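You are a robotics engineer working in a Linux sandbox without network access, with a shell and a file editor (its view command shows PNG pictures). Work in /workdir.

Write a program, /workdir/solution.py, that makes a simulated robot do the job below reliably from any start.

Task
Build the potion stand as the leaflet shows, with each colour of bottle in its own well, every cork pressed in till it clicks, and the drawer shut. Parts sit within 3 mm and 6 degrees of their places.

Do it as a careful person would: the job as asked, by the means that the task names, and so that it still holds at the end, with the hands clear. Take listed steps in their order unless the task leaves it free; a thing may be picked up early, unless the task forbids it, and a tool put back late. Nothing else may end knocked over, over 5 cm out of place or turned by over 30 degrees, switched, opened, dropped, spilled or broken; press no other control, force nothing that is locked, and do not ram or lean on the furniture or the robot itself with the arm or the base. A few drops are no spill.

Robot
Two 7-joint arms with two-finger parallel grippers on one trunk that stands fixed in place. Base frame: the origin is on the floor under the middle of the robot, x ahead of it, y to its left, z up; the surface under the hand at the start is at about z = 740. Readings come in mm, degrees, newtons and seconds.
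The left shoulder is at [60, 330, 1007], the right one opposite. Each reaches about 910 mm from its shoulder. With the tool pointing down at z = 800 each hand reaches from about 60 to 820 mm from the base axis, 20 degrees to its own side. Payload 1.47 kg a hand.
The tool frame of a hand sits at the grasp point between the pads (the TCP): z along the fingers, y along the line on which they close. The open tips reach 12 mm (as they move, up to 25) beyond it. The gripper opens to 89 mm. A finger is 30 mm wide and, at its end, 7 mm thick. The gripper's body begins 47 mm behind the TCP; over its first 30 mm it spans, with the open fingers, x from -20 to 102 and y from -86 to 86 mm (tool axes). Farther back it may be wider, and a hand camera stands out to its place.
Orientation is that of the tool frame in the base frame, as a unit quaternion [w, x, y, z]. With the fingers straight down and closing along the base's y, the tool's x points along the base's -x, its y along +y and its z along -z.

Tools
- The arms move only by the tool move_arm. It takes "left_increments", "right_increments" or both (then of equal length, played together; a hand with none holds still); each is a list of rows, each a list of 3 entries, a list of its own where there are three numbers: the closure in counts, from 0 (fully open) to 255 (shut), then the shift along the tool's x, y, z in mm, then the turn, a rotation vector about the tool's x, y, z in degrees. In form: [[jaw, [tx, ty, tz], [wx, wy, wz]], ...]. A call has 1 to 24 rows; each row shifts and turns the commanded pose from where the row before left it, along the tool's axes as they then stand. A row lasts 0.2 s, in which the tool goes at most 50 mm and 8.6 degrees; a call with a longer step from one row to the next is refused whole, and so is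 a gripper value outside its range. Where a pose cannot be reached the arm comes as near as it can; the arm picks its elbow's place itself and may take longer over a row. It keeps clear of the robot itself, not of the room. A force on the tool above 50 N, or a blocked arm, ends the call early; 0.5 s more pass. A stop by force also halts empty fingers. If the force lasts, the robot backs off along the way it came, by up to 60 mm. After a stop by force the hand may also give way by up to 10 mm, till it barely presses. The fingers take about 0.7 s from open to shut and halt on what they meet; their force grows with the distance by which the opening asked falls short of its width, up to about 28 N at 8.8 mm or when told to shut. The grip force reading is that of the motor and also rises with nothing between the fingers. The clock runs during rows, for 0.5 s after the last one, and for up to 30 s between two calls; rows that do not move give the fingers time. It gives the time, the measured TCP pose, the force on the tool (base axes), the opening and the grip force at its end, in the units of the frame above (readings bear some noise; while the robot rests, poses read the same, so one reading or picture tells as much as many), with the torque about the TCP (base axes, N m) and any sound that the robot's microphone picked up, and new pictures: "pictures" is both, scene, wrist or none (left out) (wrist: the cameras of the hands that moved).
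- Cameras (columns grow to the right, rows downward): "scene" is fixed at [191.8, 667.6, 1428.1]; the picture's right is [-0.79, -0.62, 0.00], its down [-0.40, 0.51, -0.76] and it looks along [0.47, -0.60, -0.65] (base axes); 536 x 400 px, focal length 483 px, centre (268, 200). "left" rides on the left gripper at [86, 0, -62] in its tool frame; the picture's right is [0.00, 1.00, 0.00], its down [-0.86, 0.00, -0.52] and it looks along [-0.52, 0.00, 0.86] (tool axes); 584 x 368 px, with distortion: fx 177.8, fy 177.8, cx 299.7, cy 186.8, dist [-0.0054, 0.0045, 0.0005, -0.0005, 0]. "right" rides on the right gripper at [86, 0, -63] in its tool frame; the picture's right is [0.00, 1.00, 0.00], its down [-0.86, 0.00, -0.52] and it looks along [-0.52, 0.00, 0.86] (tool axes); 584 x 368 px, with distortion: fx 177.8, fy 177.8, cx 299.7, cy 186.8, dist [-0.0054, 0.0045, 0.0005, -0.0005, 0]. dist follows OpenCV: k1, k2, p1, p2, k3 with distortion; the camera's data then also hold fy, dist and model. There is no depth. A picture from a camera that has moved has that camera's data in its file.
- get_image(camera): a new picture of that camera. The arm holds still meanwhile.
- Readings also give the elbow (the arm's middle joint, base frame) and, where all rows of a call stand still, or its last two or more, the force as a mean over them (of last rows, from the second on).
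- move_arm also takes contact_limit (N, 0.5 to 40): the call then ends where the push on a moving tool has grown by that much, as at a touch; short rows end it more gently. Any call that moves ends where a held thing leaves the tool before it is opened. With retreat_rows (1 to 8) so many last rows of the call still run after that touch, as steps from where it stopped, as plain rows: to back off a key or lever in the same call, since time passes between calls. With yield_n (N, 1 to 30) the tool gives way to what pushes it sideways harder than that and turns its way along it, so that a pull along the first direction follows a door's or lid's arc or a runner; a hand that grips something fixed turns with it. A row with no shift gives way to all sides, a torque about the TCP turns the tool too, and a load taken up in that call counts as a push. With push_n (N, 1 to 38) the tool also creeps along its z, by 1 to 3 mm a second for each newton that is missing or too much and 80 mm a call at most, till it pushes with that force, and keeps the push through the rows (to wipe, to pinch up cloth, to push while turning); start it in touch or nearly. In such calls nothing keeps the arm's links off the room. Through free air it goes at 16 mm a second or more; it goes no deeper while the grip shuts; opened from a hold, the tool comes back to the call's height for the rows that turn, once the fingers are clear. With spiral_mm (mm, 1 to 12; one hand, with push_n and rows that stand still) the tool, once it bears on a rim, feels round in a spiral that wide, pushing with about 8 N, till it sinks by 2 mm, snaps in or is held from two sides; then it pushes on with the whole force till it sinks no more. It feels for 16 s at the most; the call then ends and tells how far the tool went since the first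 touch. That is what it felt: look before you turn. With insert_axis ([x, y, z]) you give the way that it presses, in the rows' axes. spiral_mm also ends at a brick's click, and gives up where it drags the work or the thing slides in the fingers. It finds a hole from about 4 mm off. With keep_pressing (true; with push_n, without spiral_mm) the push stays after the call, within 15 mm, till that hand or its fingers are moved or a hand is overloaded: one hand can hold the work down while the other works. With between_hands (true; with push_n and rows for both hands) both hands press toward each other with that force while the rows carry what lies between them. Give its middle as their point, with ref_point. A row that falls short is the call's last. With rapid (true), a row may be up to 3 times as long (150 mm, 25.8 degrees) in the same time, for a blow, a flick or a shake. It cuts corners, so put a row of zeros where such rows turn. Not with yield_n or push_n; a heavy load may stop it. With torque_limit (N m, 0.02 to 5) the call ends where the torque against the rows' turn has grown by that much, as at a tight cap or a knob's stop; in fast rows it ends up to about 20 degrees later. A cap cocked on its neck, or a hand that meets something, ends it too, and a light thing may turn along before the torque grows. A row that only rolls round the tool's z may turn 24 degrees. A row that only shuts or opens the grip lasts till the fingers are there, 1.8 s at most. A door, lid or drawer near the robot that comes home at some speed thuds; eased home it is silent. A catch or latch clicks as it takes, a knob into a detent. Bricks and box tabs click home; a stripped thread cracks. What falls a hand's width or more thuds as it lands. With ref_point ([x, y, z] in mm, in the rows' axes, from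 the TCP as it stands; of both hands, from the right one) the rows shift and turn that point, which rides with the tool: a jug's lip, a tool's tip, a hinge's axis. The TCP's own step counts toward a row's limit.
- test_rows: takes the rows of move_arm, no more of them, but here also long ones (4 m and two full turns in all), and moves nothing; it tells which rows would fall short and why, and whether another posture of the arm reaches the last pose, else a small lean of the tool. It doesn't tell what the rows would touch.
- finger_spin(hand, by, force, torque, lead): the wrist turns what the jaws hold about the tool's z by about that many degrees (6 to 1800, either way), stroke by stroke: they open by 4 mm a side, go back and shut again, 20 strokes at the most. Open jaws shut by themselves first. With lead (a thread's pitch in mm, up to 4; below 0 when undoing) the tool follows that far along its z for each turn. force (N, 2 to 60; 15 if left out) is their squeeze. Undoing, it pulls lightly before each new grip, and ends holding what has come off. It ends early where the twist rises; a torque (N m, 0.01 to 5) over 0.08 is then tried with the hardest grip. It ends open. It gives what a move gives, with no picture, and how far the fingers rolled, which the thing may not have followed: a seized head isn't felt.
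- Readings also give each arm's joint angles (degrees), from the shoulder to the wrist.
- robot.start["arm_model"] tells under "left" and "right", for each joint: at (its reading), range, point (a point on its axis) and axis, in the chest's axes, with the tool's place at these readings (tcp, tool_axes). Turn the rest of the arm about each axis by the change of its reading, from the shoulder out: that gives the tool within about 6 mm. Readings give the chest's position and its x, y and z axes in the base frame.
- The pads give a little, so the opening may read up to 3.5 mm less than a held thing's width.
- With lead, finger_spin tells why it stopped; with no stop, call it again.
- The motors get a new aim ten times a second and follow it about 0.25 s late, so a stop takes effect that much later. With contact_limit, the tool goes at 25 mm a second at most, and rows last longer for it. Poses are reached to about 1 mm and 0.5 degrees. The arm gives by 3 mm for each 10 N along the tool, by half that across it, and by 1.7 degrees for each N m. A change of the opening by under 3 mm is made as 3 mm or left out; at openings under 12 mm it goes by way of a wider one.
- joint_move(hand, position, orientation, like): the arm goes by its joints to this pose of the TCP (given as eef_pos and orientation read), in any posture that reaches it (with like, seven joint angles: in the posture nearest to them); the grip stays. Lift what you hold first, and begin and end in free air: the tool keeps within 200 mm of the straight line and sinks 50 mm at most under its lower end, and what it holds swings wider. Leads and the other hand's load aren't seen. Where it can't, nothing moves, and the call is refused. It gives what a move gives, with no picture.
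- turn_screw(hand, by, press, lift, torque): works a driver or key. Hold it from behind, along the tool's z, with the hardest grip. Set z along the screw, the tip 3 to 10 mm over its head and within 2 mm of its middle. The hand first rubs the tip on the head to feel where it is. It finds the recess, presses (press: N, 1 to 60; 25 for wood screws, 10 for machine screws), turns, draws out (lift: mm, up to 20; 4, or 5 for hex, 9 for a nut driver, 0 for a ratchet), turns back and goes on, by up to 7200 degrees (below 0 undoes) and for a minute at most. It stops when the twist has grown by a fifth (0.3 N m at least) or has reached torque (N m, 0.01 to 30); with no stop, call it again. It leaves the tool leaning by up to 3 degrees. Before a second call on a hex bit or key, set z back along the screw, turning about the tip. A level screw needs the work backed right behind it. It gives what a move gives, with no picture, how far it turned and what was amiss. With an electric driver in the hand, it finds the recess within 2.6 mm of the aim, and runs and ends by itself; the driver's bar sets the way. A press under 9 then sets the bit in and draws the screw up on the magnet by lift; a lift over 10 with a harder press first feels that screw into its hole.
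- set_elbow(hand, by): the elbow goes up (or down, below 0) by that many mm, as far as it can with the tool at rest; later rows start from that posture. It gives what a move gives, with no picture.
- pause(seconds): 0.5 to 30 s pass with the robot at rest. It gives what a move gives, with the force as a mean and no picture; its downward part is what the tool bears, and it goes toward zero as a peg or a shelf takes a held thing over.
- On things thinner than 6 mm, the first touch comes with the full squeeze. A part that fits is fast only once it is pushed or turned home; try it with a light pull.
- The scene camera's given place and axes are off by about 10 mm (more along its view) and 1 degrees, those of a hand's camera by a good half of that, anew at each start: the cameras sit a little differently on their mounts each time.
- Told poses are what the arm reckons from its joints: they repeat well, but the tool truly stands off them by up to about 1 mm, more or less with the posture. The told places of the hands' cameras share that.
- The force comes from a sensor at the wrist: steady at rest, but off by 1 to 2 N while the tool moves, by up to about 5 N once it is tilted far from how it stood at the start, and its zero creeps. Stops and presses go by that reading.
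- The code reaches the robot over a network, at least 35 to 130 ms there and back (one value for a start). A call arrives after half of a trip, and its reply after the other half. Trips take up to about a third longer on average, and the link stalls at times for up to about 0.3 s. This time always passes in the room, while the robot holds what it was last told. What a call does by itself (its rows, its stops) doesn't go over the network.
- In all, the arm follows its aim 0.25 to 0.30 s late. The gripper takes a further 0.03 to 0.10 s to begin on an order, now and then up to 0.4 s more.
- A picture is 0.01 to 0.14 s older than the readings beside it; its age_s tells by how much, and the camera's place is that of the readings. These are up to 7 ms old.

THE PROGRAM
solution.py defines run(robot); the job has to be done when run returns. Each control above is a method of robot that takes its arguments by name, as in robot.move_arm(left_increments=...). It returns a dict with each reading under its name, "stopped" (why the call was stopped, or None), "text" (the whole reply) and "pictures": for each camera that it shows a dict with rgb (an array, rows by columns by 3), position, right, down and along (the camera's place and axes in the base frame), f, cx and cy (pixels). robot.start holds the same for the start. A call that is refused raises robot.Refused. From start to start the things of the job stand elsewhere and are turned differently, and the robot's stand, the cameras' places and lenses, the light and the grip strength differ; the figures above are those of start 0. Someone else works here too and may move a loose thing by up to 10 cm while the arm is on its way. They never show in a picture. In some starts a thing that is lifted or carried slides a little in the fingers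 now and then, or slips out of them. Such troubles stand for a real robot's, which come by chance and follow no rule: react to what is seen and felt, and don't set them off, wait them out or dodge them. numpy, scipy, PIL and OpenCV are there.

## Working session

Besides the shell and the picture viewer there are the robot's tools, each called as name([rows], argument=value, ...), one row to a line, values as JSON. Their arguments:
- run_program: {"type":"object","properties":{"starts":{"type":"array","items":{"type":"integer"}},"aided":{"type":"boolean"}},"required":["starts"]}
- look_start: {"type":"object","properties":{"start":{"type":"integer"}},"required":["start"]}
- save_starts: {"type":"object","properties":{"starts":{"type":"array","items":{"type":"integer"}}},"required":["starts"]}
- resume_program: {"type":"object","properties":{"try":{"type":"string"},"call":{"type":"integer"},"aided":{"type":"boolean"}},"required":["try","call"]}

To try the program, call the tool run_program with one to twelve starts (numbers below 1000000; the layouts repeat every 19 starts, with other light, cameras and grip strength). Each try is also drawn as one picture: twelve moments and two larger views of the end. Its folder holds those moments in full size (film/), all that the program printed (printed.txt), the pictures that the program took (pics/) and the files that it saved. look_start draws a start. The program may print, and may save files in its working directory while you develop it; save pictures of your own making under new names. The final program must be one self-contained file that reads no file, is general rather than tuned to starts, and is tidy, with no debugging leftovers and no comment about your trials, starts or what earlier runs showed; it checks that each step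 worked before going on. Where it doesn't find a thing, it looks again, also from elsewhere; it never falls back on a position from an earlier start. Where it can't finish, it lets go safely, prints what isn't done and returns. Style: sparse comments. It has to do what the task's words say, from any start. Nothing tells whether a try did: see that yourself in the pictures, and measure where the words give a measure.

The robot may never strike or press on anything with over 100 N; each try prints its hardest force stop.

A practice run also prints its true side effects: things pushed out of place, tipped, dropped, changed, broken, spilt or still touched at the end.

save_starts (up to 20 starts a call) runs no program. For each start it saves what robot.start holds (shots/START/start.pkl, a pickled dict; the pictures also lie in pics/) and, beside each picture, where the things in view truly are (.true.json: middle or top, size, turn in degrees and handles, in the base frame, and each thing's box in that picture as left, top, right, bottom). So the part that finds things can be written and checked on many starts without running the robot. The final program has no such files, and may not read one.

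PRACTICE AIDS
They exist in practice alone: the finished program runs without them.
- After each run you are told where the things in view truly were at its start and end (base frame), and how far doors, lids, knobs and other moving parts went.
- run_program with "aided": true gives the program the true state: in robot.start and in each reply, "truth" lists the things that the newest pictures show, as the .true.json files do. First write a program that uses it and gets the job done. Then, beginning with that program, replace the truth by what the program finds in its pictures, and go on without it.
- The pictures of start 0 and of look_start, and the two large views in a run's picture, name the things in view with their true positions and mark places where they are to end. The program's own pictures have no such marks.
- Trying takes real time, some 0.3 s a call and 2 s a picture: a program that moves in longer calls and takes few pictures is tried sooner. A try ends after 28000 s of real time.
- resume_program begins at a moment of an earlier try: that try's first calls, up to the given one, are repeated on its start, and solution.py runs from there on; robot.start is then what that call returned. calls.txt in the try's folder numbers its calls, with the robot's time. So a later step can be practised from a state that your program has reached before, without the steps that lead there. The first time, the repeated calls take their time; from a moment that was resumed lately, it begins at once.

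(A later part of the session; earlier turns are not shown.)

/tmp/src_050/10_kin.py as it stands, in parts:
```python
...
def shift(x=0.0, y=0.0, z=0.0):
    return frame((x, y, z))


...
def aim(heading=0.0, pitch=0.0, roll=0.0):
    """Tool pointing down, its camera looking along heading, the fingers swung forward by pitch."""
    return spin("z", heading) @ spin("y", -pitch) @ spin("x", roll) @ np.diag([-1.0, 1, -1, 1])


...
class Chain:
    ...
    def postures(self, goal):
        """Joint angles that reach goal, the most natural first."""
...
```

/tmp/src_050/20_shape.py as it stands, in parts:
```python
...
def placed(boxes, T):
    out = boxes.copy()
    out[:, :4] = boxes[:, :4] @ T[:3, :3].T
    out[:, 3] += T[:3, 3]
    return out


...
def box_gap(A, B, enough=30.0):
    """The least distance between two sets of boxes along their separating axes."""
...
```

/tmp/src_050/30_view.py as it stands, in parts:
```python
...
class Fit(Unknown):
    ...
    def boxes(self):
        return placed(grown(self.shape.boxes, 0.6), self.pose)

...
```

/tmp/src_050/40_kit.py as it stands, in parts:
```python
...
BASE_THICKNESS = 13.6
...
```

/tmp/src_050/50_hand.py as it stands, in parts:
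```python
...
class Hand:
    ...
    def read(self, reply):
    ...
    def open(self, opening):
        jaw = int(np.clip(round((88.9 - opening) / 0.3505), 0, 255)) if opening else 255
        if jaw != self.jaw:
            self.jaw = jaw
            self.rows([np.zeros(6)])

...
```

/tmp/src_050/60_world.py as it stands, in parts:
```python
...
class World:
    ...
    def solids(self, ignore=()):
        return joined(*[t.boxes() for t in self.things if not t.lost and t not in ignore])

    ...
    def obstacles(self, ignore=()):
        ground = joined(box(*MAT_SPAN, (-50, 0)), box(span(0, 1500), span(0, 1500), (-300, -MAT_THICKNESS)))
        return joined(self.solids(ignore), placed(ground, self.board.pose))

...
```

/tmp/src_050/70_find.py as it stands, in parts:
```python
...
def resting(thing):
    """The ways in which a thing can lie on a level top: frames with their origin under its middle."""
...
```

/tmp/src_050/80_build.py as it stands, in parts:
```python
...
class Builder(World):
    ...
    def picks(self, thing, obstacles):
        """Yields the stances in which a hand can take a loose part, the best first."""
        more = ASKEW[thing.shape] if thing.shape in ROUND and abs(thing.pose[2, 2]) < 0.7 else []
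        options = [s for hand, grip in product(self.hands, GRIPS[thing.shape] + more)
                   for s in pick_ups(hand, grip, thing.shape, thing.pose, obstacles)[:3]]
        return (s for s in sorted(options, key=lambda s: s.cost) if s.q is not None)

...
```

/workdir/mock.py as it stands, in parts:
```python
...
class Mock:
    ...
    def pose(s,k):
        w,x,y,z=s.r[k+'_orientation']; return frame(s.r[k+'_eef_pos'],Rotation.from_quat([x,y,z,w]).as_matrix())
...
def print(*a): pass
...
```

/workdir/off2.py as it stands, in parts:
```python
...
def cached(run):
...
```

run_program(starts=[119,128,131,132,133,134,135,136])

```text
start 119: the program ran to its end; ended at 1269 s after 919 calls; force stops 0; side effects: none; picture: runs/051_start119/film.png
truly, at the start (base frame, mm): potion stand base middle [529.0, 72.0, 757.0], turned -91.0 degrees; stepped side middle [561.0, 207.0, 830.0], turned -1.0 degrees; stepped side middle [556.0, -63.0, 830.0], turned -1.0 degrees; three-well shelf middle [378.0, -185.0, 760.0], turned -91.0 degrees; two-well shelf middle [453.0, -186.0, 760.0], turned -91.0 degrees; potions sign middle [603.0, -184.0, 766.0], turned -91.0 degrees; herb drawer middle [520.0, -143.0, 762.0], turned -95.0 degrees; potion bottle middle [453.0, 195.0, 769.0], turned -25.0 degrees; potion bottle middle [414.0, 283.0, 769.0], turned -132.0 degrees; potion bottle middle [542.0, 335.0, 769.0], turned 174.0 degrees; potion bottle middle [567.0, 390.0, 769.0], turned -99.0 degrees; potion bottle middle [376.0, 428.0, 769.0], turned -162.0 degrees; cork middle [338.0, 257.0, 753.0], turned 35.0 degrees; cork middle [497.0, 249.0, 753.0], turned -14.0 degrees; cork middle [638.0, 391.0, 754.0], turned -85.0 degrees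; cork middle [578.0, 442.0, 750.0], turned 69.0 degrees
truly, at the end (base frame, mm): potion stand base middle [530.0, 72.0, 757.0], turned -91.0 degrees; stepped side middle [532.0, 134.0, 836.0], turned -1.0 degrees; stepped side middle [529.0, 9.0, 836.0], turned -1.0 degrees; three-well shelf middle [503.0, 72.0, 799.0], turned -91.0 degrees; two-well shelf middle [545.0, 71.0, 839.0], turned -91.0 degrees; potions sign middle [573.0, 71.0, 917.0], turned -91.0 degrees; herb drawer middle [496.0, 72.0, 776.0], turned -91.0 degrees; potion bottle middle [504.0, 108.0, 821.0], turned -107.0 degrees; potion bottle middle [504.0, 72.0, 821.0], turned 82.0 degrees; potion bottle middle [503.0, 36.0, 821.0], turned -69.0 degrees; potion bottle middle [545.0, 91.0, 861.0], turned -42.0 degrees; potion bottle middle [545.0, 51.0, 861.0], turned -2.0 degrees; cork middle [504.0, 108.0, 847.0], turned -167.0 degrees; cork middle [545.0, 91.0, 887.0], turned -146.0 degrees; cork middle [504.0, 72.0, 847.0], turned -125.0 degrees; cork middle [503.0, 36.0, 847.0], turned -106.0 degrees
the cork of the blue bottle isn't where it was
The potion stand is built.

start 128: the program ran to its end; ended at 1331 s after 950 calls; force stops 0; side effects: none; picture: runs/051_start128/film.png
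truly, at the start (base frame, mm): potion stand base middle [601.0, 87.0, 757.0], turned -88.0 degrees; stepped side middle [627.0, 223.0, 830.0], turned 2.0 degrees; stepped side middle [635.0, -47.0, 830.0], turned 2.0 degrees; three-well shelf middle [464.0, -177.0, 760.0], turned -88.0 degrees; two-well shelf middle [539.0, -175.0, 760.0], turned -88.0 degrees; potions sign middle [689.0, -165.0, 766.0], turned -88.0 degrees; herb drawer middle [774.0, -177.0, 762.0], turned -14.0 degrees; potion bottle middle [527.0, 211.0, 769.0], turned -136.0 degrees; potion bottle middle [367.0, 356.0, 751.0], turned -85.0 degrees; potion bottle middle [665.0, 389.0, 769.0], turned -106.0 degrees; potion bottle middle [604.0, 340.0, 769.0], turned 59.0 degrees; potion bottle middle [691.0, 283.0, 769.0], turned 78.0 degrees; cork middle [464.0, 414.0, 753.0], turned -12.0 degrees; cork middle [672.0, 345.0, 753.0], turned -151.0 degrees; cork middle [556.0, 421.0, 753.0], turned 10.0 degrees; cork middle [640.0, 247.0, 753.0], turned 8.0 degrees
truly, at the end (base frame, mm): potion stand base middle [603.0, 86.0, 757.0], turned -88.0 degrees; stepped side middle [601.0, 148.0, 836.0], turned 2.0 degrees; stepped side middle [605.0, 24.0, 836.0], turned 2.0 degrees; three-well shelf middle [576.0, 85.0, 799.0], turned -88.0 degrees; two-well shelf middle [617.0, 87.0, 839.0], turned -88.0 degrees; potions sign middle [646.0, 88.0, 917.0], turned -88.0 degrees; herb drawer middle [569.0, 84.0, 776.0], turned -88.0 degrees; potion bottle middle [575.0, 121.0, 821.0], turned -81.0 degrees; potion bottle middle [576.0, 85.0, 821.0], turned 70.0 degrees; potion bottle middle [577.0, 49.0, 821.0], turned -26.0 degrees; potion bottle middle [617.0, 107.0, 861.0], turned 102.0 degrees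; potion bottle middle [619.0, 66.0, 861.0], turned 45.0 degrees; cork middle [617.0, 107.0, 887.0], turned -143.0 degrees; cork middle [575.0, 121.0, 847.0], turned 137.0 degrees; cork middle [576.0, 85.0, 847.0], turned -147.0 degrees; cork middle [577.0, 49.0, 847.0], turned -139.0 degrees
the fingers missed the pink bottle
the cork of the pink bottle isn't where it was
The potion stand is built.

start 131: the program ran to its end; ended at 1428 s after 947 calls; force stops 0; side effects: none; picture: runs/051_start131/film.png
truly, at the start (base frame, mm): potion stand base middle [588.0, 52.0, 757.0], turned -90.0 degrees; stepped side middle [619.0, 187.0, 830.0], turned 0.0 degrees; stepped side middle [617.0, -83.0, 830.0], turned 0.0 degrees; three-well shelf middle [441.0, -207.0, 760.0], turned -90.0 degrees; two-well shelf middle [516.0, -207.0, 760.0], turned -90.0 degrees; potions sign middle [666.0, -204.0, 766.0], turned -90.0 degrees; herb drawer middle [591.0, -203.0, 762.0], turned -90.0 degrees; potion bottle middle [533.0, 205.0, 769.0], turned 103.0 degrees; potion bottle middle [555.0, 384.0, 769.0], turned 32.0 degrees; potion bottle middle [708.0, 300.0, 769.0], turned 32.0 degrees; potion bottle middle [360.0, 396.0, 751.0], turned 99.0 degrees; potion bottle middle [350.0, 263.0, 751.0], turned 90.0 degrees; cork middle [498.0, 163.0, 753.0], turned 100.0 degrees; cork middle [668.0, 280.0, 753.0], turned 78.0 degrees; cork middle [654.0, 340.0, 753.0], turned -135.0 degrees; cork middle [404.0, 168.0, 753.0], turned -148.0 degrees
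truly, at the end (base frame, mm): potion stand base middle [590.0, 51.0, 757.0], turned -90.0 degrees; stepped side middle [590.0, 113.0, 836.0], turned 0.0 degrees; stepped side middle [590.0, -11.0, 836.0], turned 0.0 degrees; three-well shelf middle [562.0, 50.0, 799.0], turned -90.0 degrees; two-well shelf middle [604.0, 50.0, 839.0], turned -90.0 degrees; potions sign middle [656.0, 43.0, 757.0], turned -90.0 degrees; herb drawer middle [556.0, 50.0, 776.0], turned -90.0 degrees; potion bottle middle [562.0, 86.0, 821.0], turned 20.0 degrees; potion bottle middle [562.0, 50.0, 821.0], turned -47.0 degrees; potion bottle middle [563.0, 14.0, 821.0], turned 112.0 degrees; potion bottle middle [604.0, 70.0, 861.0], turned -160.0 degrees; potion bottle middle [604.0, 30.0, 861.0], turned -155.0 degrees; cork middle [563.0, 14.0, 847.0], turned 179.0 degrees; cork middle [562.0, 50.0, 847.0], turned -150.0 degrees; cork middle [562.0, 86.0, 847.0], turned -171.0 degrees; cork middle [604.0, 70.0, 887.0], turned -149.0 degrees
the sign slipped out of the right hand
no grip for the sign
no grip for the sign
no grip for the sign
Not in place: sign

start 132: the program ran to its end; ended at 1162 s after 844 calls; force stops 0; side effects: none; picture: runs/051_start132/film.png
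truly, at the start (base frame, mm): potion stand base middle [509.0, -87.0, 757.0], turned -88.0 degrees; stepped side middle [534.0, 49.0, 830.0], turned 2.0 degrees; stepped side middle [545.0, -220.0, 830.0], turned 2.0 degrees; three-well shelf middle [375.0, -352.0, 760.0], turned -88.0 degrees; two-well shelf middle [450.0, -349.0, 760.0], turned -88.0 degrees; potions sign middle [599.0, -338.0, 766.0], turned -88.0 degrees; herb drawer middle [529.0, -402.0, 762.0], turned -87.0 degrees; potion bottle middle [519.0, 233.0, 769.0], turned 72.0 degrees; potion bottle middle [337.0, 115.0, 769.0], turned 161.0 degrees; potion bottle middle [323.0, 244.0, 769.0], turned -64.0 degrees; potion bottle middle [410.0, 67.0, 769.0], turned -168.0 degrees; potion bottle middle [458.0, 188.0, 769.0], turned -126.0 degrees; cork middle [382.0, 162.0, 753.0], turned 84.0 degrees; cork middle [547.0, 110.0, 753.0], turned 110.0 degrees; cork middle [315.0, 174.0, 753.0], turned 1.0 degrees; cork middle [509.0, 195.0, 753.0], turned 46.0 degrees
truly, at the end (base frame, mm): potion stand base middle [511.0, -86.0, 757.0], turned -88.0 degrees; stepped side middle [509.0, -24.0, 836.0], turned 2.0 degrees; stepped side middle [514.0, -148.0, 836.0], turned 2.0 degrees; three-well shelf middle [484.0, -87.0, 799.0], turned -88.0 degrees; two-well shelf middle [526.0, -85.0, 839.0], turned -88.0 degrees; potions sign middle [554.0, -84.0, 917.0], turned -88.0 degrees; herb drawer middle [477.0, -87.0, 776.0], turned -88.0 degrees; potion bottle middle [483.0, -50.0, 821.0], turned 154.0 degrees; potion bottle middle [484.0, -87.0, 821.0], turned 23.0 degrees; potion bottle middle [486.0, -123.0, 821.0], turned -122.0 degrees; potion bottle middle [525.0, -65.0, 861.0], turned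 -162.0 degrees; potion bottle middle [527.0, -105.0, 861.0], turned 173.0 degrees; cork middle [527.0, -105.0, 887.0], turned 165.0 degrees; cork middle [486.0, -123.0, 847.0], turned 152.0 degrees; cork middle [483.0, -50.0, 847.0], turned 152.0 degrees; cork middle [525.0, -65.0, 887.0], turned 130.0 degrees
The potion stand is built.

start 133: the program ran to its end; ended at 1306 s after 949 calls; force stops 0; side effects: none; picture: runs/051_start133/film.png
truly, at the start (base frame, mm): potion stand base middle [675.0, 23.0, 757.0], turned -87.0 degrees; stepped side middle [698.0, 159.0, 830.0], turned 3.0 degrees; stepped side middle [711.0, -110.0, 830.0], turned 3.0 degrees; three-well shelf middle [542.0, -244.0, 760.0], turned -87.0 degrees; two-well shelf middle [617.0, -240.0, 760.0], turned -87.0 degrees; potions sign middle [767.0, -228.0, 766.0], turned -87.0 degrees; herb drawer middle [520.0, -57.0, 762.0], turned 59.0 degrees; potion bottle middle [580.0, 221.0, 769.0], turned 6.0 degrees; potion bottle middle [767.0, 275.0, 769.0], turned -134.0 degrees; potion bottle middle [639.0, 240.0, 769.0], turned -83.0 degrees; potion bottle middle [428.0, 313.0, 751.0], turned 98.0 degrees; potion bottle middle [500.0, 190.0, 769.0], turned 74.0 degrees; cork middle [738.0, 208.0, 753.0], turned 105.0 degrees; cork middle [611.0, 397.0, 747.0], turned 108.0 degrees; cork middle [700.0, 394.0, 748.0], turned 38.0 degrees; cork middle [467.0, 356.0, 753.0], turned -101.0 degrees
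truly, at the end (base frame, mm): potion stand base middle [676.0, 23.0, 757.0], turned -87.0 degrees; stepped side middle [673.0, 84.0, 836.0], turned 3.0 degrees; stepped side middle [680.0, -39.0, 836.0], turned 3.0 degrees; three-well shelf middle [649.0, 21.0, 799.0], turned -87.0 degrees; two-well shelf middle [691.0, 23.0, 839.0], turned -87.0 degrees; potions sign middle [772.0, 84.0, 756.0], turned -89.0 degrees; herb drawer middle [642.0, 21.0, 776.0], turned -87.0 degrees; potion bottle middle [647.0, 57.0, 821.0], turned 45.0 degrees; potion bottle middle [649.0, 21.0, 821.0], turned -129.0 degrees; potion bottle middle [651.0, -15.0, 821.0], turned 20.0 degrees; potion bottle middle [690.0, 43.0, 861.0], turned -150.0 degrees; potion bottle middle [692.0, 3.0, 861.0], turned -83.0 degrees; cork middle [649.0, 21.0, 847.0], turned 163.0 degrees; cork middle [651.0, -15.0, 847.0], turned 47.0 degrees; cork middle [647.0, 57.0, 847.0], turned 137.0 degrees; cork middle [690.0, 43.0, 887.0], turned -166.0 degrees
the right hand didn't get to its place (out of reach)
the sign slipped out of the right hand
no grip for the sign
no grip for the sign
no grip for the sign
Not in place: sign

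start 134: the program ran to its end; ended at 1353 s after 966 calls; force stops 0; side effects: none; picture: runs/051_start134/film.png
truly, at the start (base frame, mm): potion stand base middle [578.0, -104.0, 757.0], turned -88.0 degrees; stepped side middle [603.0, 32.0, 830.0], turned 2.0 degrees; stepped side middle [612.0, -238.0, 830.0], turned 2.0 degrees; three-well shelf middle [442.0, -369.0, 760.0], turned -88.0 degrees; two-well shelf middle [517.0, -366.0, 760.0], turned -88.0 degrees; potions sign middle [667.0, -356.0, 766.0], turned -88.0 degrees; herb drawer middle [592.0, -358.0, 762.0], turned -88.0 degrees; potion bottle middle [643.0, 208.0, 769.0], turned 179.0 degrees; potion bottle middle [538.0, 78.0, 769.0], turned -100.0 degrees; potion bottle middle [375.0, 215.0, 769.0], turned 54.0 degrees; potion bottle middle [550.0, 239.0, 769.0], turned 75.0 degrees; potion bottle middle [389.0, 54.0, 769.0], turned -112.0 degrees; cork middle [448.0, 163.0, 753.0], turned 129.0 degrees; cork middle [479.0, 3.0, 753.0], turned -4.0 degrees; cork middle [354.0, 263.0, 747.0], turned -66.0 degrees; cork middle [501.0, 136.0, 753.0], turned 77.0 degrees
truly, at the end (base frame, mm): potion stand base middle [580.0, -103.0, 757.0], turned -88.0 degrees; stepped side middle [578.0, -41.0, 836.0], turned 2.0 degrees; stepped side middle [582.0, -165.0, 836.0], turned 2.0 degrees; three-well shelf middle [553.0, -104.0, 799.0], turned -88.0 degrees; two-well shelf middle [595.0, -102.0, 839.0], turned -88.0 degrees; potions sign middle [623.0, -101.0, 917.0], turned -88.0 degrees; herb drawer middle [546.0, -105.0, 776.0], turned -88.0 degrees; potion bottle middle [552.0, -68.0, 821.0], turned 109.0 degrees; potion bottle middle [553.0, -103.0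, 821.0], turned -175.0 degrees; potion bottle middle [554.0, -140.0, 821.0], turned -4.0 degrees; potion bottle middle [594.0, -82.0, 861.0], turned 14.0 degrees; potion bottle middle [596.0, -122.0, 861.0], turned 161.0 degrees; cork middle [553.0, -103.0, 847.0], turned 168.0 degrees; cork middle [596.0, -122.0, 887.0], turned 171.0 degrees; cork middle [552.0, -68.0, 847.0], turned 175.0 degrees; cork middle [594.0, -82.0, 887.0], turned 150.0 degrees
the pink bottle isn't where it was
the blue bottle isn't where it was
the cork of the pink bottle lies otherwise than was thought
the cork of the blue bottle has shifted too far in the fingers
The potion stand is built.

start 135: the program ran to its end; ended at 1251 s after 895 calls; force stops 0; side effects: none; picture: runs/051_start135/film.png
truly, at the start (base frame, mm): potion stand base middle [480.0, -121.0, 757.0], turned -89.0 degrees; stepped side middle [506.0, 15.0, 830.0], turned 1.0 degrees; stepped side middle [513.0, -255.0, 830.0], turned 1.0 degrees; three-well shelf middle [341.0, -384.0, 760.0], turned -89.0 degrees; two-well shelf middle [416.0, -382.0, 760.0], turned -89.0 degrees; potions sign middle [566.0, -374.0, 766.0], turned -89.0 degrees; herb drawer middle [491.0, -375.0, 762.0], turned -89.0 degrees; potion bottle middle [397.0, 12.0, 769.0], turned 151.0 degrees; potion bottle middle [283.0, 161.0, 769.0], turned -64.0 degrees; potion bottle middle [247.0, 22.0, 751.0], turned -91.0 degrees; potion bottle middle [312.0, 267.0, 763.0], turned 169.0 degrees; potion bottle middle [284.0, 220.0, 769.0], turned -146.0 degrees; cork middle [413.0, 223.0, 753.0], turned -11.0 degrees; cork middle [501.0, 169.0, 753.0], turned 61.0 degrees; cork middle [366.0, 117.0, 753.0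], turned -151.0 degrees; cork middle [589.0, 141.0, 753.0], turned 46.0 degrees
truly, at the end (base frame, mm): potion stand base middle [482.0, -120.0, 757.0], turned -89.0 degrees; stepped side middle [481.0, -58.0, 836.0], turned 1.0 degrees; stepped side middle [483.0, -182.0, 836.0], turned 1.0 degrees; three-well shelf middle [454.0, -120.0, 799.0], turned -89.0 degrees; two-well shelf middle [496.0, -119.0, 839.0], turned -89.0 degrees; potions sign middle [525.0, -119.0, 917.0], turned -89.0 degrees; herb drawer middle [448.0, -121.0, 776.0], turned -89.0 degrees; potion bottle middle [454.0, -84.0, 821.0], turned -88.0 degrees; potion bottle middle [455.0, -120.0, 821.0], turned -100.0 degrees; potion bottle middle [456.0, -156.0, 821.0], turned 129.0 degrees; potion bottle middle [496.0, -99.0, 861.0], turned 118.0 degrees; potion bottle middle [497.0, -139.0, 861.0], turned 112.0 degrees; cork middle [456.0, -156.0, 847.0], turned 140.0 degrees; cork middle [496.0, -99.0, 887.0], turned 171.0 degrees; cork middle [497.0, -139.0, 887.0], turned 171.0 degrees; cork middle [455.0, -120.0, 847.0], turned 144.0 degrees
The potion stand is built.

start 136: the program ran to its end; ended at 1160 s after 839 calls; force stops 0; side effects: none; picture: runs/051_start136/film.png
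truly, at the start (base frame, mm): potion stand base middle [508.0, 25.0, 757.0], turned -94.0 degrees; stepped side middle [548.0, 157.0, 830.0], turned -4.0 degrees; stepped side middle [527.0, -112.0, 830.0], turned -4.0 degrees; three-well shelf middle [343.0, -223.0, 760.0], turned -94.0 degrees; two-well shelf middle [417.0, -229.0, 760.0], turned -94.0 degrees; potions sign middle [567.0, -235.0, 766.0], turned -94.0 degrees; herb drawer middle [493.0, -230.0, 762.0], turned -94.0 degrees; potion bottle middle [469.0, 424.0, 751.0], turned -7.0 degrees; potion bottle middle [454.0, 281.0, 769.0], turned 134.0 degrees; potion bottle middle [597.0, 217.0, 769.0], turned -163.0 degrees; potion bottle middle [388.0, 377.0, 769.0], turned 135.0 degrees; potion bottle middle [477.0, 216.0, 769.0], turned -43.0 degrees; cork middle [424.0, 191.0, 753.0], turned -2.0 degrees; cork middle [338.0, 297.0, 753.0], turned 16.0 degrees; cork middle [378.0, 317.0, 753.0], turned 90.0 degrees; cork middle [595.0, 355.0, 753.0], turned -42.0 degrees
truly, at the end (base frame, mm): potion stand base middle [509.0, 24.0, 757.0], turned -95.0 degrees; stepped side middle [514.0, 86.0, 836.0], turned -5.0 degrees; stepped side middle [504.0, -38.0, 836.0], turned -5.0 degrees; three-well shelf middle [481.0, 26.0, 799.0], turned -95.0 degrees; two-well shelf middle [523.0, 23.0, 839.0], turned -95.0 degrees; potions sign middle [551.0, 21.0, 917.0], turned -95.0 degrees; herb drawer middle [475.0, 27.0, 776.0], turned -95.0 degrees; potion bottle middle [485.0, 62.0, 821.0], turned -157.0 degrees; potion bottle middle [482.0, 26.0, 821.0], turned 25.0 degrees; potion bottle middle [479.0, -10.0, 821.0], turned -45.0 degrees; potion bottle middle [525.0, 43.0, 861.0], turned -54.0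 degrees; potion bottle middle [522.0, 3.0, 861.0], turned 90.0 degrees; cork middle [485.0, 62.0, 847.0], turned 136.0 degrees; cork middle [525.0, 43.0, 887.0], turned 162.0 degrees; cork middle [479.0, -10.0, 847.0], turned -71.0 degrees; cork middle [522.0, 3.0, 887.0], turned -179.0 degrees
the cork of the blue bottle isn't where it was
The potion stand is built.
```

```bash
cd /workdir; cat t112.py t88.py t113.py; for s in 131 133; do echo == $s; python t112.py 051_start$s 250 420; echo; done
```

```text
import glob,json,sys,os,numpy as np
run,a,b=sys.argv[1],int(sys.argv[2]),int(sys.argv[3])
for j in sorted(glob.glob(f'runs/{run}/pics/*.json'),key=lambda j:int(os.path.basename(j).split('_')[0])):
    n=os.path.basename(j)[:-5]
    if a<=int(n.split('_')[0])<=b and 'scene' not in n:
        c=json.load(open(j)); r,d,al=(np.array(c[k]) for k in ('right','down','along'))
        x=-0.86*d-0.52*al; z=-0.52*d+0.86*al; tcp=np.array(c['position'])-86*x+62*z
        print(n[:n.index('_')+2],np.round(tcp).astype(int).tolist(),'t%d'%np.degrees(np.arccos(-z[2]/np.linalg.norm(z))),end=' | ')
print()
import glob,json,sys,numpy as np,cv2
d='runs/'+sys.argv[1]; p=np.array(eval(sys.argv[2]),float); ims=[]
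for nm in sys.argv[3:]:
    j=glob.glob(f'{d}/pics/{nm}_*.json')[0]; c=json.load(open(j)); im=cv2.imread(j.replace('.json','.png'))
    Q=(p-c['position'])@np.array([c['right'],c['down'],c['along']]).T
    u,v=Q[:2]/Q[2]*c['f']+(c['cx'],c['cy']); r=max(18,36/Q[2]*c['f'])
    t=cv2.warpAffine(im,np.array([[r/140,0,u-r],[0,r/140,v-r]]),(280,280),flags=cv2.WARP_INVERSE_MAP|cv2.INTER_CUBIC)
    cv2.putText(t,j.split('/')[-1][:-5]+' '+str(np.round(np.array(c['position'])-p).astype(int).tolist()),(3,16),0,.5,(0,0,255),2); ims.append(t)
while len(ims)%5: ims.append(ims[0]*0)
cv2.imwrite('v/m.png',np.vstack([np.hstack(ims[i:i+5]) for i in range(0,len(ims),5)]))
exec(open('d.py').read()); exec(open('off2.py').read())
for run,last in zip(sys.argv[1::2],sys.argv[2::2]):
    b,V=rebuild(run,int(last))
    pickle.dump(([(t.pose,t.lost) for t in b.things],[(h.mount.x,h.white) for h in b.hands],[(v.nm,v.wobble.x,v.white) for v in V]),open(f'/tmp/ds/{run}.pkl','wb'))
== 131
251_l [557, 185, 879] t54 | 252_r [560, 53, 857] t0 | 257_r [516, -206, 820] t0 | 276_l [545, 172, 919] t54 | 277_r [601, 52, 893] t0 | 280_l [545, 172, 919] t54 | 281_r [602, 53, 870] t0 | 285_l [545, 172, 919] t54 | 286_r [601, 51, 855] t0 | 290_l [545, 172, 919] t54 | 291_r [601, 52, 899] t0 | 296_r [666, -204, 832] t0 | 319_l [569, 48, 897] t7 | 323_l [569, -62, 897] t8 | 332_l [656, 158, 962] t8 | 336_l [569, 158, 897] t8 | 343_r [692, -68, 897] t8 | 355_r [520, 43, 896] t7 | 362_l [694, 153, 898] t7 | 365_l [694, 153, 898] t8 | 372_r [694, -68, 897] t8 | 381_r [520, 43, 897] t8 | 389_l [694, 153, 898] t8 | 392_l [695, 152, 898] t8 | 399_r [693, -68, 896] t8 | 408_r [520, 45, 897] t8 | 416_l [693, 153, 897] t8 | 419_l [694, 153, 897] t8 | 

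== 133
252_r [618, -258, 824] t14 | 271_l [644, 159, 899] t35 | 272_r [690, 19, 897] t14 | 276_l [644, 159, 899] t35 | 277_r [689, 18, 875] t14 | 281_l [643, 159, 899] t35 | 282_r [689, 18, 859] t14 | 285_l [644, 159, 899] t35 | 286_r [690, 7, 901] t14 | 291_r [768, -268, 819] t35 | 308_l [614, 72, 897] t55 | 309_r [718, -7, 1009] t36 | 312_l [614, 72, 897] t55 | 313_r [719, -5, 987] t35 | 315_l [614, 72, 897] t55 | 316_r [720, -6, 988] t35 | 346_l [618, 26, 898] t8 | 353_l [619, 26, 898] t8 | 357_l [619, 27, 898] t8 | 360_l [705, 136, 962] t7 | 369_l [738, 204, 819] t0 | 387_l [606, 160, 898] t7 | 390_l [606, 160, 897] t8 | 397_l [688, 193, 897] t8 | 400_l [688, 192, 898] t7 | 403_l [602, 193, 898] t7 | 411_l [688, 192, 898] t7 | 418_l [689, 194, 897] t7 | 
```

View /workdir/runs/051_start131/film.png

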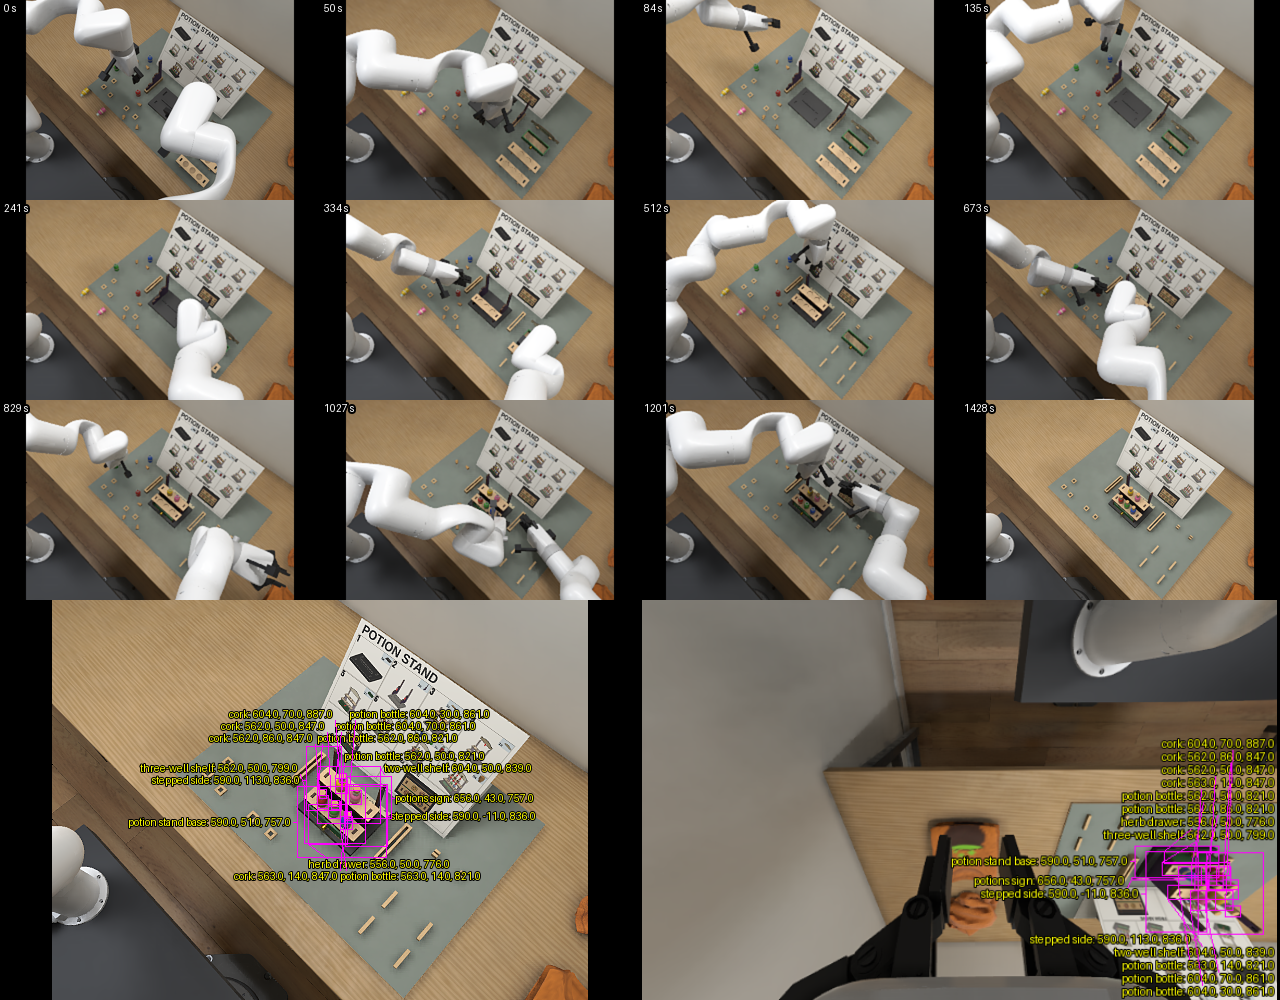

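```bash
cd /workdir; grep -H -E "^the .*(slipped out|turned in the)" runs/*/printed.txt | sed 's/runs\///; s/\/printed.txt:/ /' | awk '{print}' | sort | tail -70; echo; grep -l -E "^(Not in place)" runs/0[3-5]*/printed.txt | tr '\n' ' '
```

```text
031_start59 the drawer slipped out of the right hand
034_start85 the left side slipped out of the right hand
041_start111 the left side slipped out of the right hand
049_start126 the two-well shelf slipped out of the right hand
049_start129 the drawer slipped out of the right hand
049_start131 the left side slipped out of the left hand
051_start131 the sign slipped out of the right hand
051_start133 the sign slipped out of the right hand

runs/031_start60/printed.txt runs/041_start116/printed.txt runs/047_start119/printed.txt runs/049_start119/printed.txt runs/049_start128/printed.txt runs/049_start131/printed.txt runs/051_start131/printed.txt runs/051_start133/printed.txt 
```

```bash
cd /workdir; python - <<'E'
import cv2,numpy as np,glob
ims=[]
for run,ns in (('051_start131',(332,343,362,372)),('051_start133',(346,360,369,397))):
    ims.append(np.hstack([cv2.imread(glob.glob(f'runs/{run}/pics/{n}_*.png')[0]) for n in ns[:2]])); ims.append(np.hstack([cv2.imread(glob.glob(f'runs/{run}/pics/{n}_*.png')[0]) for n in ns[2:]]))
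cv2.imwrite('v/m.png',np.vstack(ims))
E
```

```text
(no output)
```

View /workdir/v/m.png

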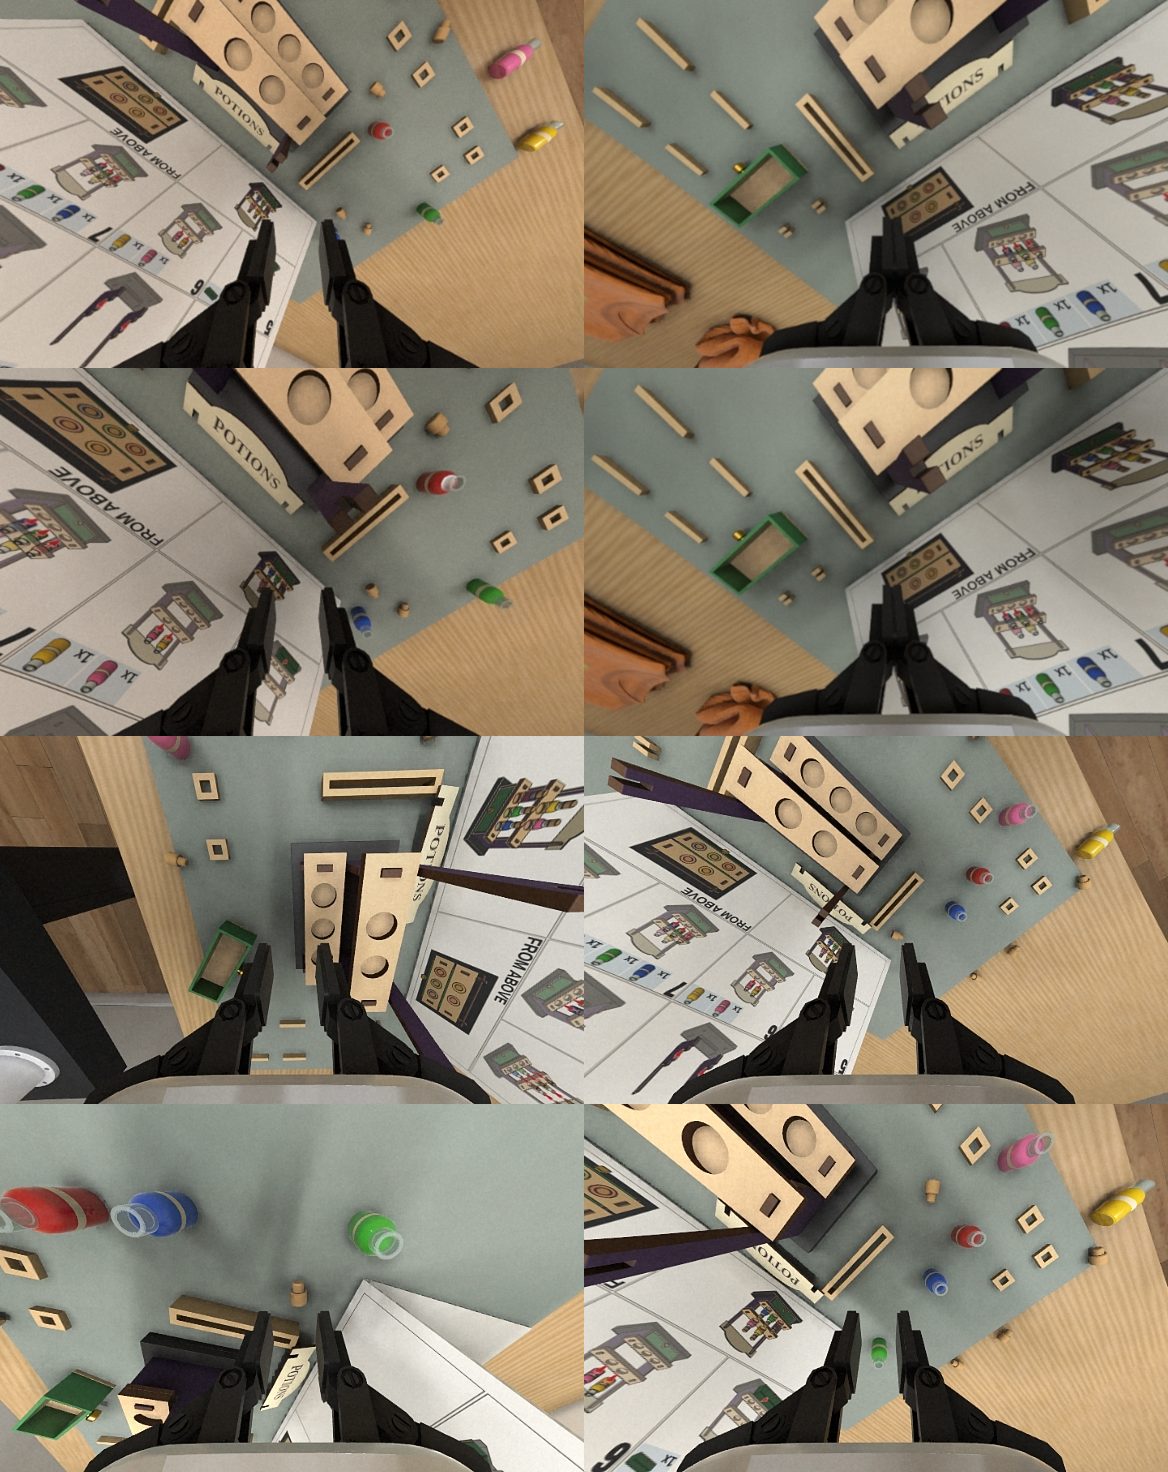

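```bash
cd /workdir; ./mk.sh; cat mk.sh; cat devcfg.json; sed -n 1,140p harness.py; grep -l "sign slipped\|sign turned" runs/*/printed.txt; grep -l "hand over" runs/*/printed.txt | tr '\n' ' '; grep -c "^drag" runs/*/printed.txt | grep -v ":0" | tr '\n' ' '
```

```text
#!/bin/sh
cd /workdir; if [ "$1" = final ]; then cat src/*.py | grep -v -E '^ *log\(|# DEV' > solution.py; else cat src/*.py harness.py > solution.py; [ -n "$1" ] && echo "{\"try\":\"$1\",\"call\":$2}" > devcfg.json; fi; python -m py_compile solution.py
{"try":"x88","call":0}

# ================= development harness (not part of the final program)
import pickle as _pk, json as _js, os as _os, time as _tm, copy as _cp, traceback as _tb
np.set_printoptions(precision=2, suppress=True, linewidth=170, legacy="1.25")
def _pack(r):
    if not isinstance(r, dict) or not r.get('pictures'): return r
    return dict(r, pictures={k: dict(p, rgb=cv2.imencode('.png', p['rgb'])[1]) for k, p in r['pictures'].items()})
def _unpack(r):
    if not isinstance(r, dict) or not r.get('pictures'): return r
    return dict(r, pictures={k: dict(p, rgb=cv2.imdecode(p['rgb'], 1)) for k, p in r['pictures'].items()})
def _load(path):
    out = []
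    with open(path + '/log.pkl', 'rb') as f:
        while True:
            try: out.append(_pk.load(f))
            except Exception: return out
class EndOfLog(BaseException): pass
class _Refused(Exception): pass
class Tape:
    """Replays a log up to a call, then goes on with the live robot, recording."""
    def __init__(s, robot=None, path=None, upto=None):
        s.robot, s.n, s.clock = robot, 0, 0
        s.Refused = robot.Refused if robot else _Refused
        s.old = _load(path) if path else []
        if upto is not None: s.old = s.old[:upto + 1]
        s.start = _unpack(s.old[0]) if s.old else robot.start
        s.f = open('log.pkl', 'wb') if robot else None
        s.put(_pack(s.start))
    def put(s, x):
        if s.f: _pk.dump(x, s.f); s.f.flush()
    def __getattr__(s, name):
        def call(**kw):
            s.n += 1
            if s.n < len(s.old):
                nm, k0, r = s.old[s.n]
                if nm != name or k0.get('hand', k0.get('camera')) != kw.get('hand', kw.get('camera')): raise EndOfLog(f'call {s.n}: log has {nm}, program wants {name}')
                s.put((nm, k0, r)); r = _unpack(r)
            elif s.robot is None: raise EndOfLog(f'end of log at {s.n}')
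            else:
                try: r = getattr(s.robot, name)(**kw)
                except s.Refused as e: r = str(e)
                s.put((name, kw, _pack(r)))
            if isinstance(r, str): raise s.Refused(r)
            s.clock = r.get('clock', s.clock)
            return r
        return call
import builtins as _bi
TAPE = None
def print(*a, **k):
    _bi.print(f'[{TAPE.n} {TAPE.clock:.0f}s]' if TAPE else '', *[round(float(x), 2) if isinstance(x, (float, np.floating)) else x for x in a], flush=True, **k)
_LOG = None
def log(*a):
    global _LOG
    f = lambda x: round(float(x), 2) if isinstance(x, (float, np.floating)) else x.round(1) if isinstance(x, np.ndarray) else x
    if TAPE and TAPE.robot:
        _LOG = _LOG or open('trace.txt', 'w')
        _bi.print(f'[{TAPE.n} {TAPE.clock:.0f}s]', *map(f, a), file=_LOG, flush=True)
    else: _bi.print(*map(f, a))
def sound(hand):
    return [l for l in hand.text.splitlines() if not l.startswith(("left", "right", "chest", "clock", "stopped in row"))]
def tell(s):
    z = s.pose[:3, 2]
    return f"{s.hand.side[0]} tilt{np.degrees(np.arccos(min(1, -z[2]))):.0f} az{np.degrees(np.arctan2(z[1], z[0])):.0f} cam{s.pose[2, 0]:.1f} room{s.room:.1f} +{s.opening - s.grip.width:.0f}"
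_run = run
def run(robot):
    global TAPE
    cfg = _js.load(open('/workdir/devcfg.json'))
    resumed = robot.start.get('clock', 0) > 0
    TAPE = Tape(robot, '/workdir/runs/' + cfg['try'] if resumed else None, cfg['call'] if resumed else None)
    if _os.path.exists('/workdir/hook.py'): exec(open('/workdir/hook.py').read(), globals())
    t = _tm.time()
    try: _run(TAPE)
    except BaseException: _bi.print(_tb.format_exc())
    print('real time', _tm.time() - t, 'cpu', _tm.process_time())
_views = []
_om, _ol = Builder.measure, World.look
def _look(s, h):
    v = _ol(s, h); _views.append(v); del _views[:-2]
    _snap(s, 'look', h.side, _state(s), [])
    return v
def _state(s): return [(t.name, None if t.pose is None else t.pose.copy(), t.lost, t.placed) for t in s.things]
def _snap(s, kind, name, pre, wob):
    if TAPE and TAPE.robot:
        with open('states.pkl', 'ab') as f:
            _pk.dump(dict(kind=kind, n=TAPE.n, thing=name, pre=pre, post=_state(s), wob=wob, white=[h.white for h in s.hands],
                          hands=[(h.pose, h.q, h.opening, h.mount.x, h.load and h.load.name, h.width) for h in s.hands]), f)
def _measure(s, thing, *a, **k):
    pre = _state(s)
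    try: return _om(s, thing, *a, **k)
    finally: _snap(s, 'measure', thing and thing.name, pre, [v.wobble.x for v in _views])
World.look, Builder.measure = _look, _measure
runs/026_start35/printed.txt
runs/028_start1/printed.txt
runs/028_start16/printed.txt
runs/028_start29/printed.txt
runs/028_start5/printed.txt
runs/039_start101/printed.txt
runs/051_start131/printed.txt
runs/051_start133/printed.txt
```

```bash
cd /workdir; cat > t119.py <<'E'
exec(open('d.py').read()); exec(open('off2.py').read()); run=sys.argv[1]
b,V=cached(run); print(b.board.pose[:3,3])
for t in b.parts: t.lost=True
for h in b.hands:
    x,y,z=h.chain.points[0]; h.pose=h.aimed=shift(x+170,y*1.7,z+80)@aim(0); h.q=h.chain.postures(h.pose)[0]
s=b.sign
for d in (0,44):
    b.base.pose=b.board.pose@shift(-d,0,BASE_THICKNESS)
    for t in [*b.sides,*b.shelves]:
        t.pose=b.base.pose@t.seat; t.placed=t.done=True; t.lost=False
    for rest in resting(s):
        print('d',d,'arch toward',np.round(rest[:3,2]))
        for y in (-45,-20,0,20,45):
            row=''
            for x in range(40,104,4):
                s.pose=b.board.pose@shift(x,y,0)@rest; s.lost=False
                row+='  -' if box_gap(s.boxes(),b.solids([s]))<-0.5 else '%3d'%len(list(islice(b.picks(s,placed(b.obstacles([s]),shift(z=-1.6))),9)))
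            print('%4d'%y,row)
E
OMP_NUM_THREADS=1 python t119.py 049_start131
```

```text
 [587.73  51.7  746.2 ]
 d 0 arch toward [1. 0. 0.]
  -45   -  -  -  -  -  -  -  -  -  -  0  0  0  0  0  0
  -20   -  -  -  -  -  -  -  -  -  -  0  0  0  0  0  0
    0   -  -  -  -  -  -  -  -  -  -  0  0  0  0  0  0
   20   -  -  -  -  -  -  -  -  -  -  0  0  0  0  0  0
   45   -  -  -  -  -  -  -  -  -  -  0  0  0  0  0  0
 d 0 arch toward [-1.  0.  0.]
  -45   -  -  -  -  -  -  -  -  -  -  0  0  0  0  0  0
  -20   -  -  -  -  -  -  -  -  -  -  0  0  0  0  0  0
    0   -  -  -  -  -  -  -  -  -  -  0  0  0  0  0  0
   20   -  -  -  -  -  -  -  -  -  -  0  0  0  0  0  0
   45   -  -  -  -  -  -  -  -  -  -  0  0  0  0  0  0
 d 44 arch toward [1. 0. 0.]
  -45   0  0  0  0  0  0  0  9  9  9  2  2  2  0  0  0
  -20   0  0  0  0  0  0  0  9  9  9  4  6  6  0  0  0
    0   0  0  0  0  0  0  0  9  9  9  0  6  6  0  0  0
   20   0  0  0  0  0  0  0  9  9  9  2  6  6  0  0  0
   45   0  0  0  0  0  0  0  9  9  9  4  4  4  0  0  0
 d 44 arch toward [-1.  0.  0.]
  -45   0  0  0  4  4  4  8  9  9  9  0  0  0  0  0  0
  -20   0  0  0  0  4  4  8  9  9  9  0  0  0  0  0  0
    0   0  0  0  0  0  0  6  9  9  9  0  0  0  0  0  0
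   20   0  0  0  0  2  2  6  9  9  9  0  0  0  0  0  0
   45   0  0  0  4  4  4  8  9  9  9  0  0  0  0  0  0
```

```bash
cd /workdir; cat hook_off.py; echo ----; cat drops.py | head -40; echo ----; for r in 026_start35 028_start1 028_start16 028_start29 028_start5 039_start101; do echo == $r; grep -v "^real" runs/$r/printed.txt | cut -c1-150 | head -12; done; grep -h "drag" runs/*/trace.txt | head -20
```

```text
_rng = np.random.default_rng(int(abs(TAPE.start["left_eef_pos"][0] * 1000 + TAPE.start["right_eef_pos"][1] * 10)))
_plan = {str(_rng.choice(["sign", "sign", "sign", "three-well shelf", "two-well shelf", "drawer", "left side", "right side"])): int(_rng.integers(1, 3)),
         str(_rng.choice(list(WELLS))) + " bottle": int(_rng.integers(1, 4)),
         "cork of the " + str(_rng.choice(list(WELLS))) + " bottle": int(_rng.integers(1, 4))}
print("drops", _plan)
def _wrap(name):
    old = getattr(Hand, name)
    def new(s, *a, **k):
        r = old(s, *a, **k)
        if s.load and s.load.name in _plan:
            _plan[s.load.name] -= 1
            if _plan[s.load.name] <= 0:
                del _plan[s.load.name]
                log("DROP", s.load.name, s.load.pose[:3, 3])
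                s.open(s.width + 14)
                s.open(0)
        return r
    setattr(Hand, name, new)
_wrap("go"); _wrap("swing")
----
exec(open('/workdir/d.py').read())
import re,glob
NAMES={'left side':'stepped side','right side':'stepped side','sign':'potions sign','drawer':'herb drawer'}
def cases(pat='024_*'):
    for p in sorted(glob.glob(f'/workdir/runs/{pat}/trace.txt')):
        run=p.split('/')[-2]
        for l in open(p):
            m=re.search(r'DROP (.*?) (\d+) (\d+) \[(.*)\]',l)
            if m: yield run,m[1],int(m[2]),int(m[3]),np.array(m[4].split(),float)
def truth(run,name,n0,n1,c):
    L=getlog(run); T=[t for n in range(n0,n1+1) if isinstance(L[n][2],dict) for t in L[n][2].get('truth',[]) if t['name']==NAMES.get(name,name)]
    return min(T[::-1],key=lambda t:np.linalg.norm(np.array(t['centre'])[:2]-c[:2])) if T else None
def load(run,name,n0,n1):
    ns=[s['n'] for s in states(run) if s['kind']=='look' and n0<s['n']<=n1]; V=[]
    for n in ns:
        b,_,v=at(run,n,'post','look'); V+=v
    return b,[t for t in b.things if t.name==name][0],V
----
== 026_start35
[248 362s] the sign slipped out of the right hand
[313 464s] the drawer isn't where it was
[929 1343s] not done: []
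[929 1343s] real time 1614.84 cpu 214.52
== 028_start1
[0 0s] drops {'sign': 2, 'pink bottle': 3, 'cork of the blue bottle': 1}
[262 393s] the sign slipped out of the right hand
[429 640s] the pink bottle slipped out of the right hand
[595 888s] the pink bottle isn't to be found
[720 1098s] the pink bottle isn't to be found
[845 1309s] the pink bottle isn't to be found
[1050 1621s] the fingers missed the cork of the green bottle
[1184 1808s] the cork of the blue bottle slipped out of the left hand
[1256 1913s] not done: ['pink bottle', 'cork of the pink bottle']
[1256 1913s] real time 1969.56 cpu 301.05
== 028_start16
[0 0s] drops {'sign': 2, 'blue bottle': 2, 'cork of the blue bottle': 2}
[255 374s] the sign slipped out of the right hand
[567 836s] the blue bottle slipped out of the right hand
[887 1293s] the cork of the blue bottle slipped out of the left hand
[952 1392s] not done: []
[952 1392s] real time 1549.5 cpu 171.8
== 028_start29
[0 0s] drops {'sign': 2, 'green bottle': 2, 'cork of the red bottle': 1}
[254 349s] the sign slipped out of the right hand
[457 641s] the green bottle isn't where it was
[489 689s] the green bottle slipped out of the left hand
[838 1164s] the cork of the red bottle slipped out of the left hand
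[954 1322s] not done: []
[954 1322s] real time 1497.73 cpu 169.2
== 028_start5
[0 0s] drops {'sign': 2, 'yellow bottle': 2, 'cork of the blue bottle': 3}
[282 405s] the sign slipped out of the right hand
[320 469s] the fingers missed the sign
[451 682s] the yellow bottle slipped out of the left hand
[914 1314s] the cork of the blue bottle slipped out of the left hand
[984 1411s] not done: []
[984 1411s] real time 1592.0 cpu 205.98
== 039_start101
[277 399s] the sign slipped out of the right hand
[469 686s] the pink bottle isn't where it was
[936 1313s] The potion stand is built.
[936 1313s] real time 1559.53 cpu 185.95
[720 1050s] drag cork of the red bottle l tilt0 az0 cam0.0 room5.6 +2 [641.7 245.6 761.7] [31.8 31.8  0. ] 30.0
[885 1324s] drag cork of the blue bottle l tilt0 az0 cam0.0 room8.0 +2 [577.7 441.6 759.9] [45.  0.  0.] 30.0
[596 853s] drag red bottle l tilt0 az0 cam0.0 room8.0 +2 [573.1  91.2 770. ] [-31.8  31.8   0. ] 22.15
[620 892s] drag red bottle l tilt0 az0 cam0.0 room8.0 +2 [574.6 103.2 769.9] [-39.   22.5   0. ] 15.71
[647 936s] drag red bottle l tilt0 az0 cam0.0 room8.0 +2 [573.9 106.  768.1] [-39.   22.5   0. ] 26.75
[675 985s] drag red bottle l tilt0 az0 cam0.0 room8.0 +2 [574.8 108.1 768. ] [-39.   22.5   0. ] 28.64
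[699 1025s] drag red bottle l tilt0 az0 cam0.0 room8.0 +2 [572.6 106.6 770.6] [-39.   22.5   0. ] 26.05
[722 1061s] drag red bottle l tilt0 az0 cam0.0 room8.0 +2 [573.9 108.8 769.9] [-39.   22.5   0. ] 27.78
[746 1098s] drag red bottle l tilt0 az0 cam0.0 room8.0 +2 [573.  108.  769.5] [-39.   22.5   0. ] 26.57
[770 1137s] drag red bottle l tilt0 az0 cam0.0 room8.0 +2 [571.4 105.7 770.3] [-31.8  31.8   0. ] 27.85
[793 1173s] drag red bottle l tilt0 az0 cam0.0 room8.0 +2 [572.6 105.8 767.7] [-31.8  31.8   0. ] 26.64
[815 1208s] drag red bottle l tilt0 az0 cam0.0 room8.0 +2 [570.6 104.1 767.4] [-31.8  31.8   0. ] 30.0
[837 1242s] drag red bottle l tilt0 az0 cam0.0 room8.0 +2 [571.9 106.5 769.2] [-31.8  31.8   0. ] 26.75
[861 1282s] drag red bottle l tilt0 az0 cam0.0 room8.0 +2 [569.8 105.1 770.4] [-31.8  31.8   0. ] 30.0
[884 1318s] drag red bottle l tilt0 az0 cam0.0 room8.0 +2 [570.3 105.8 768.8] [-31.8  31.8   0. ] 29.32
[897 1337s] drag red bottle l tilt0 az0 cam0.0 room8.0 +2 [570.6 105.4 769.9] [-31.8  31.8   0. ] 29.32
[821 1194s] drag blue bottle l tilt45 az-100 cam0.0 room8.0 +2 [507.9  82.  768.5] [45.  0.  0.] 0.87
[846 1232s] drag blue bottle l tilt45 az-100 cam-0.7 room8.0 +2 [509.   84.1 770.8] [45.  0.  0.] 2.92
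[870 1268s] drag blue bottle l tilt45 az-100 cam-0.7 room8.0 +2 [509.2  84.9 771.2] [45.  0.  0.] 4.9
[894 1303s] drag blue bottle l tilt45 az-100 cam-0.7 room8.0 +2 [509.5  84.7 769.4] [45.  0.  0.] 4.85
```

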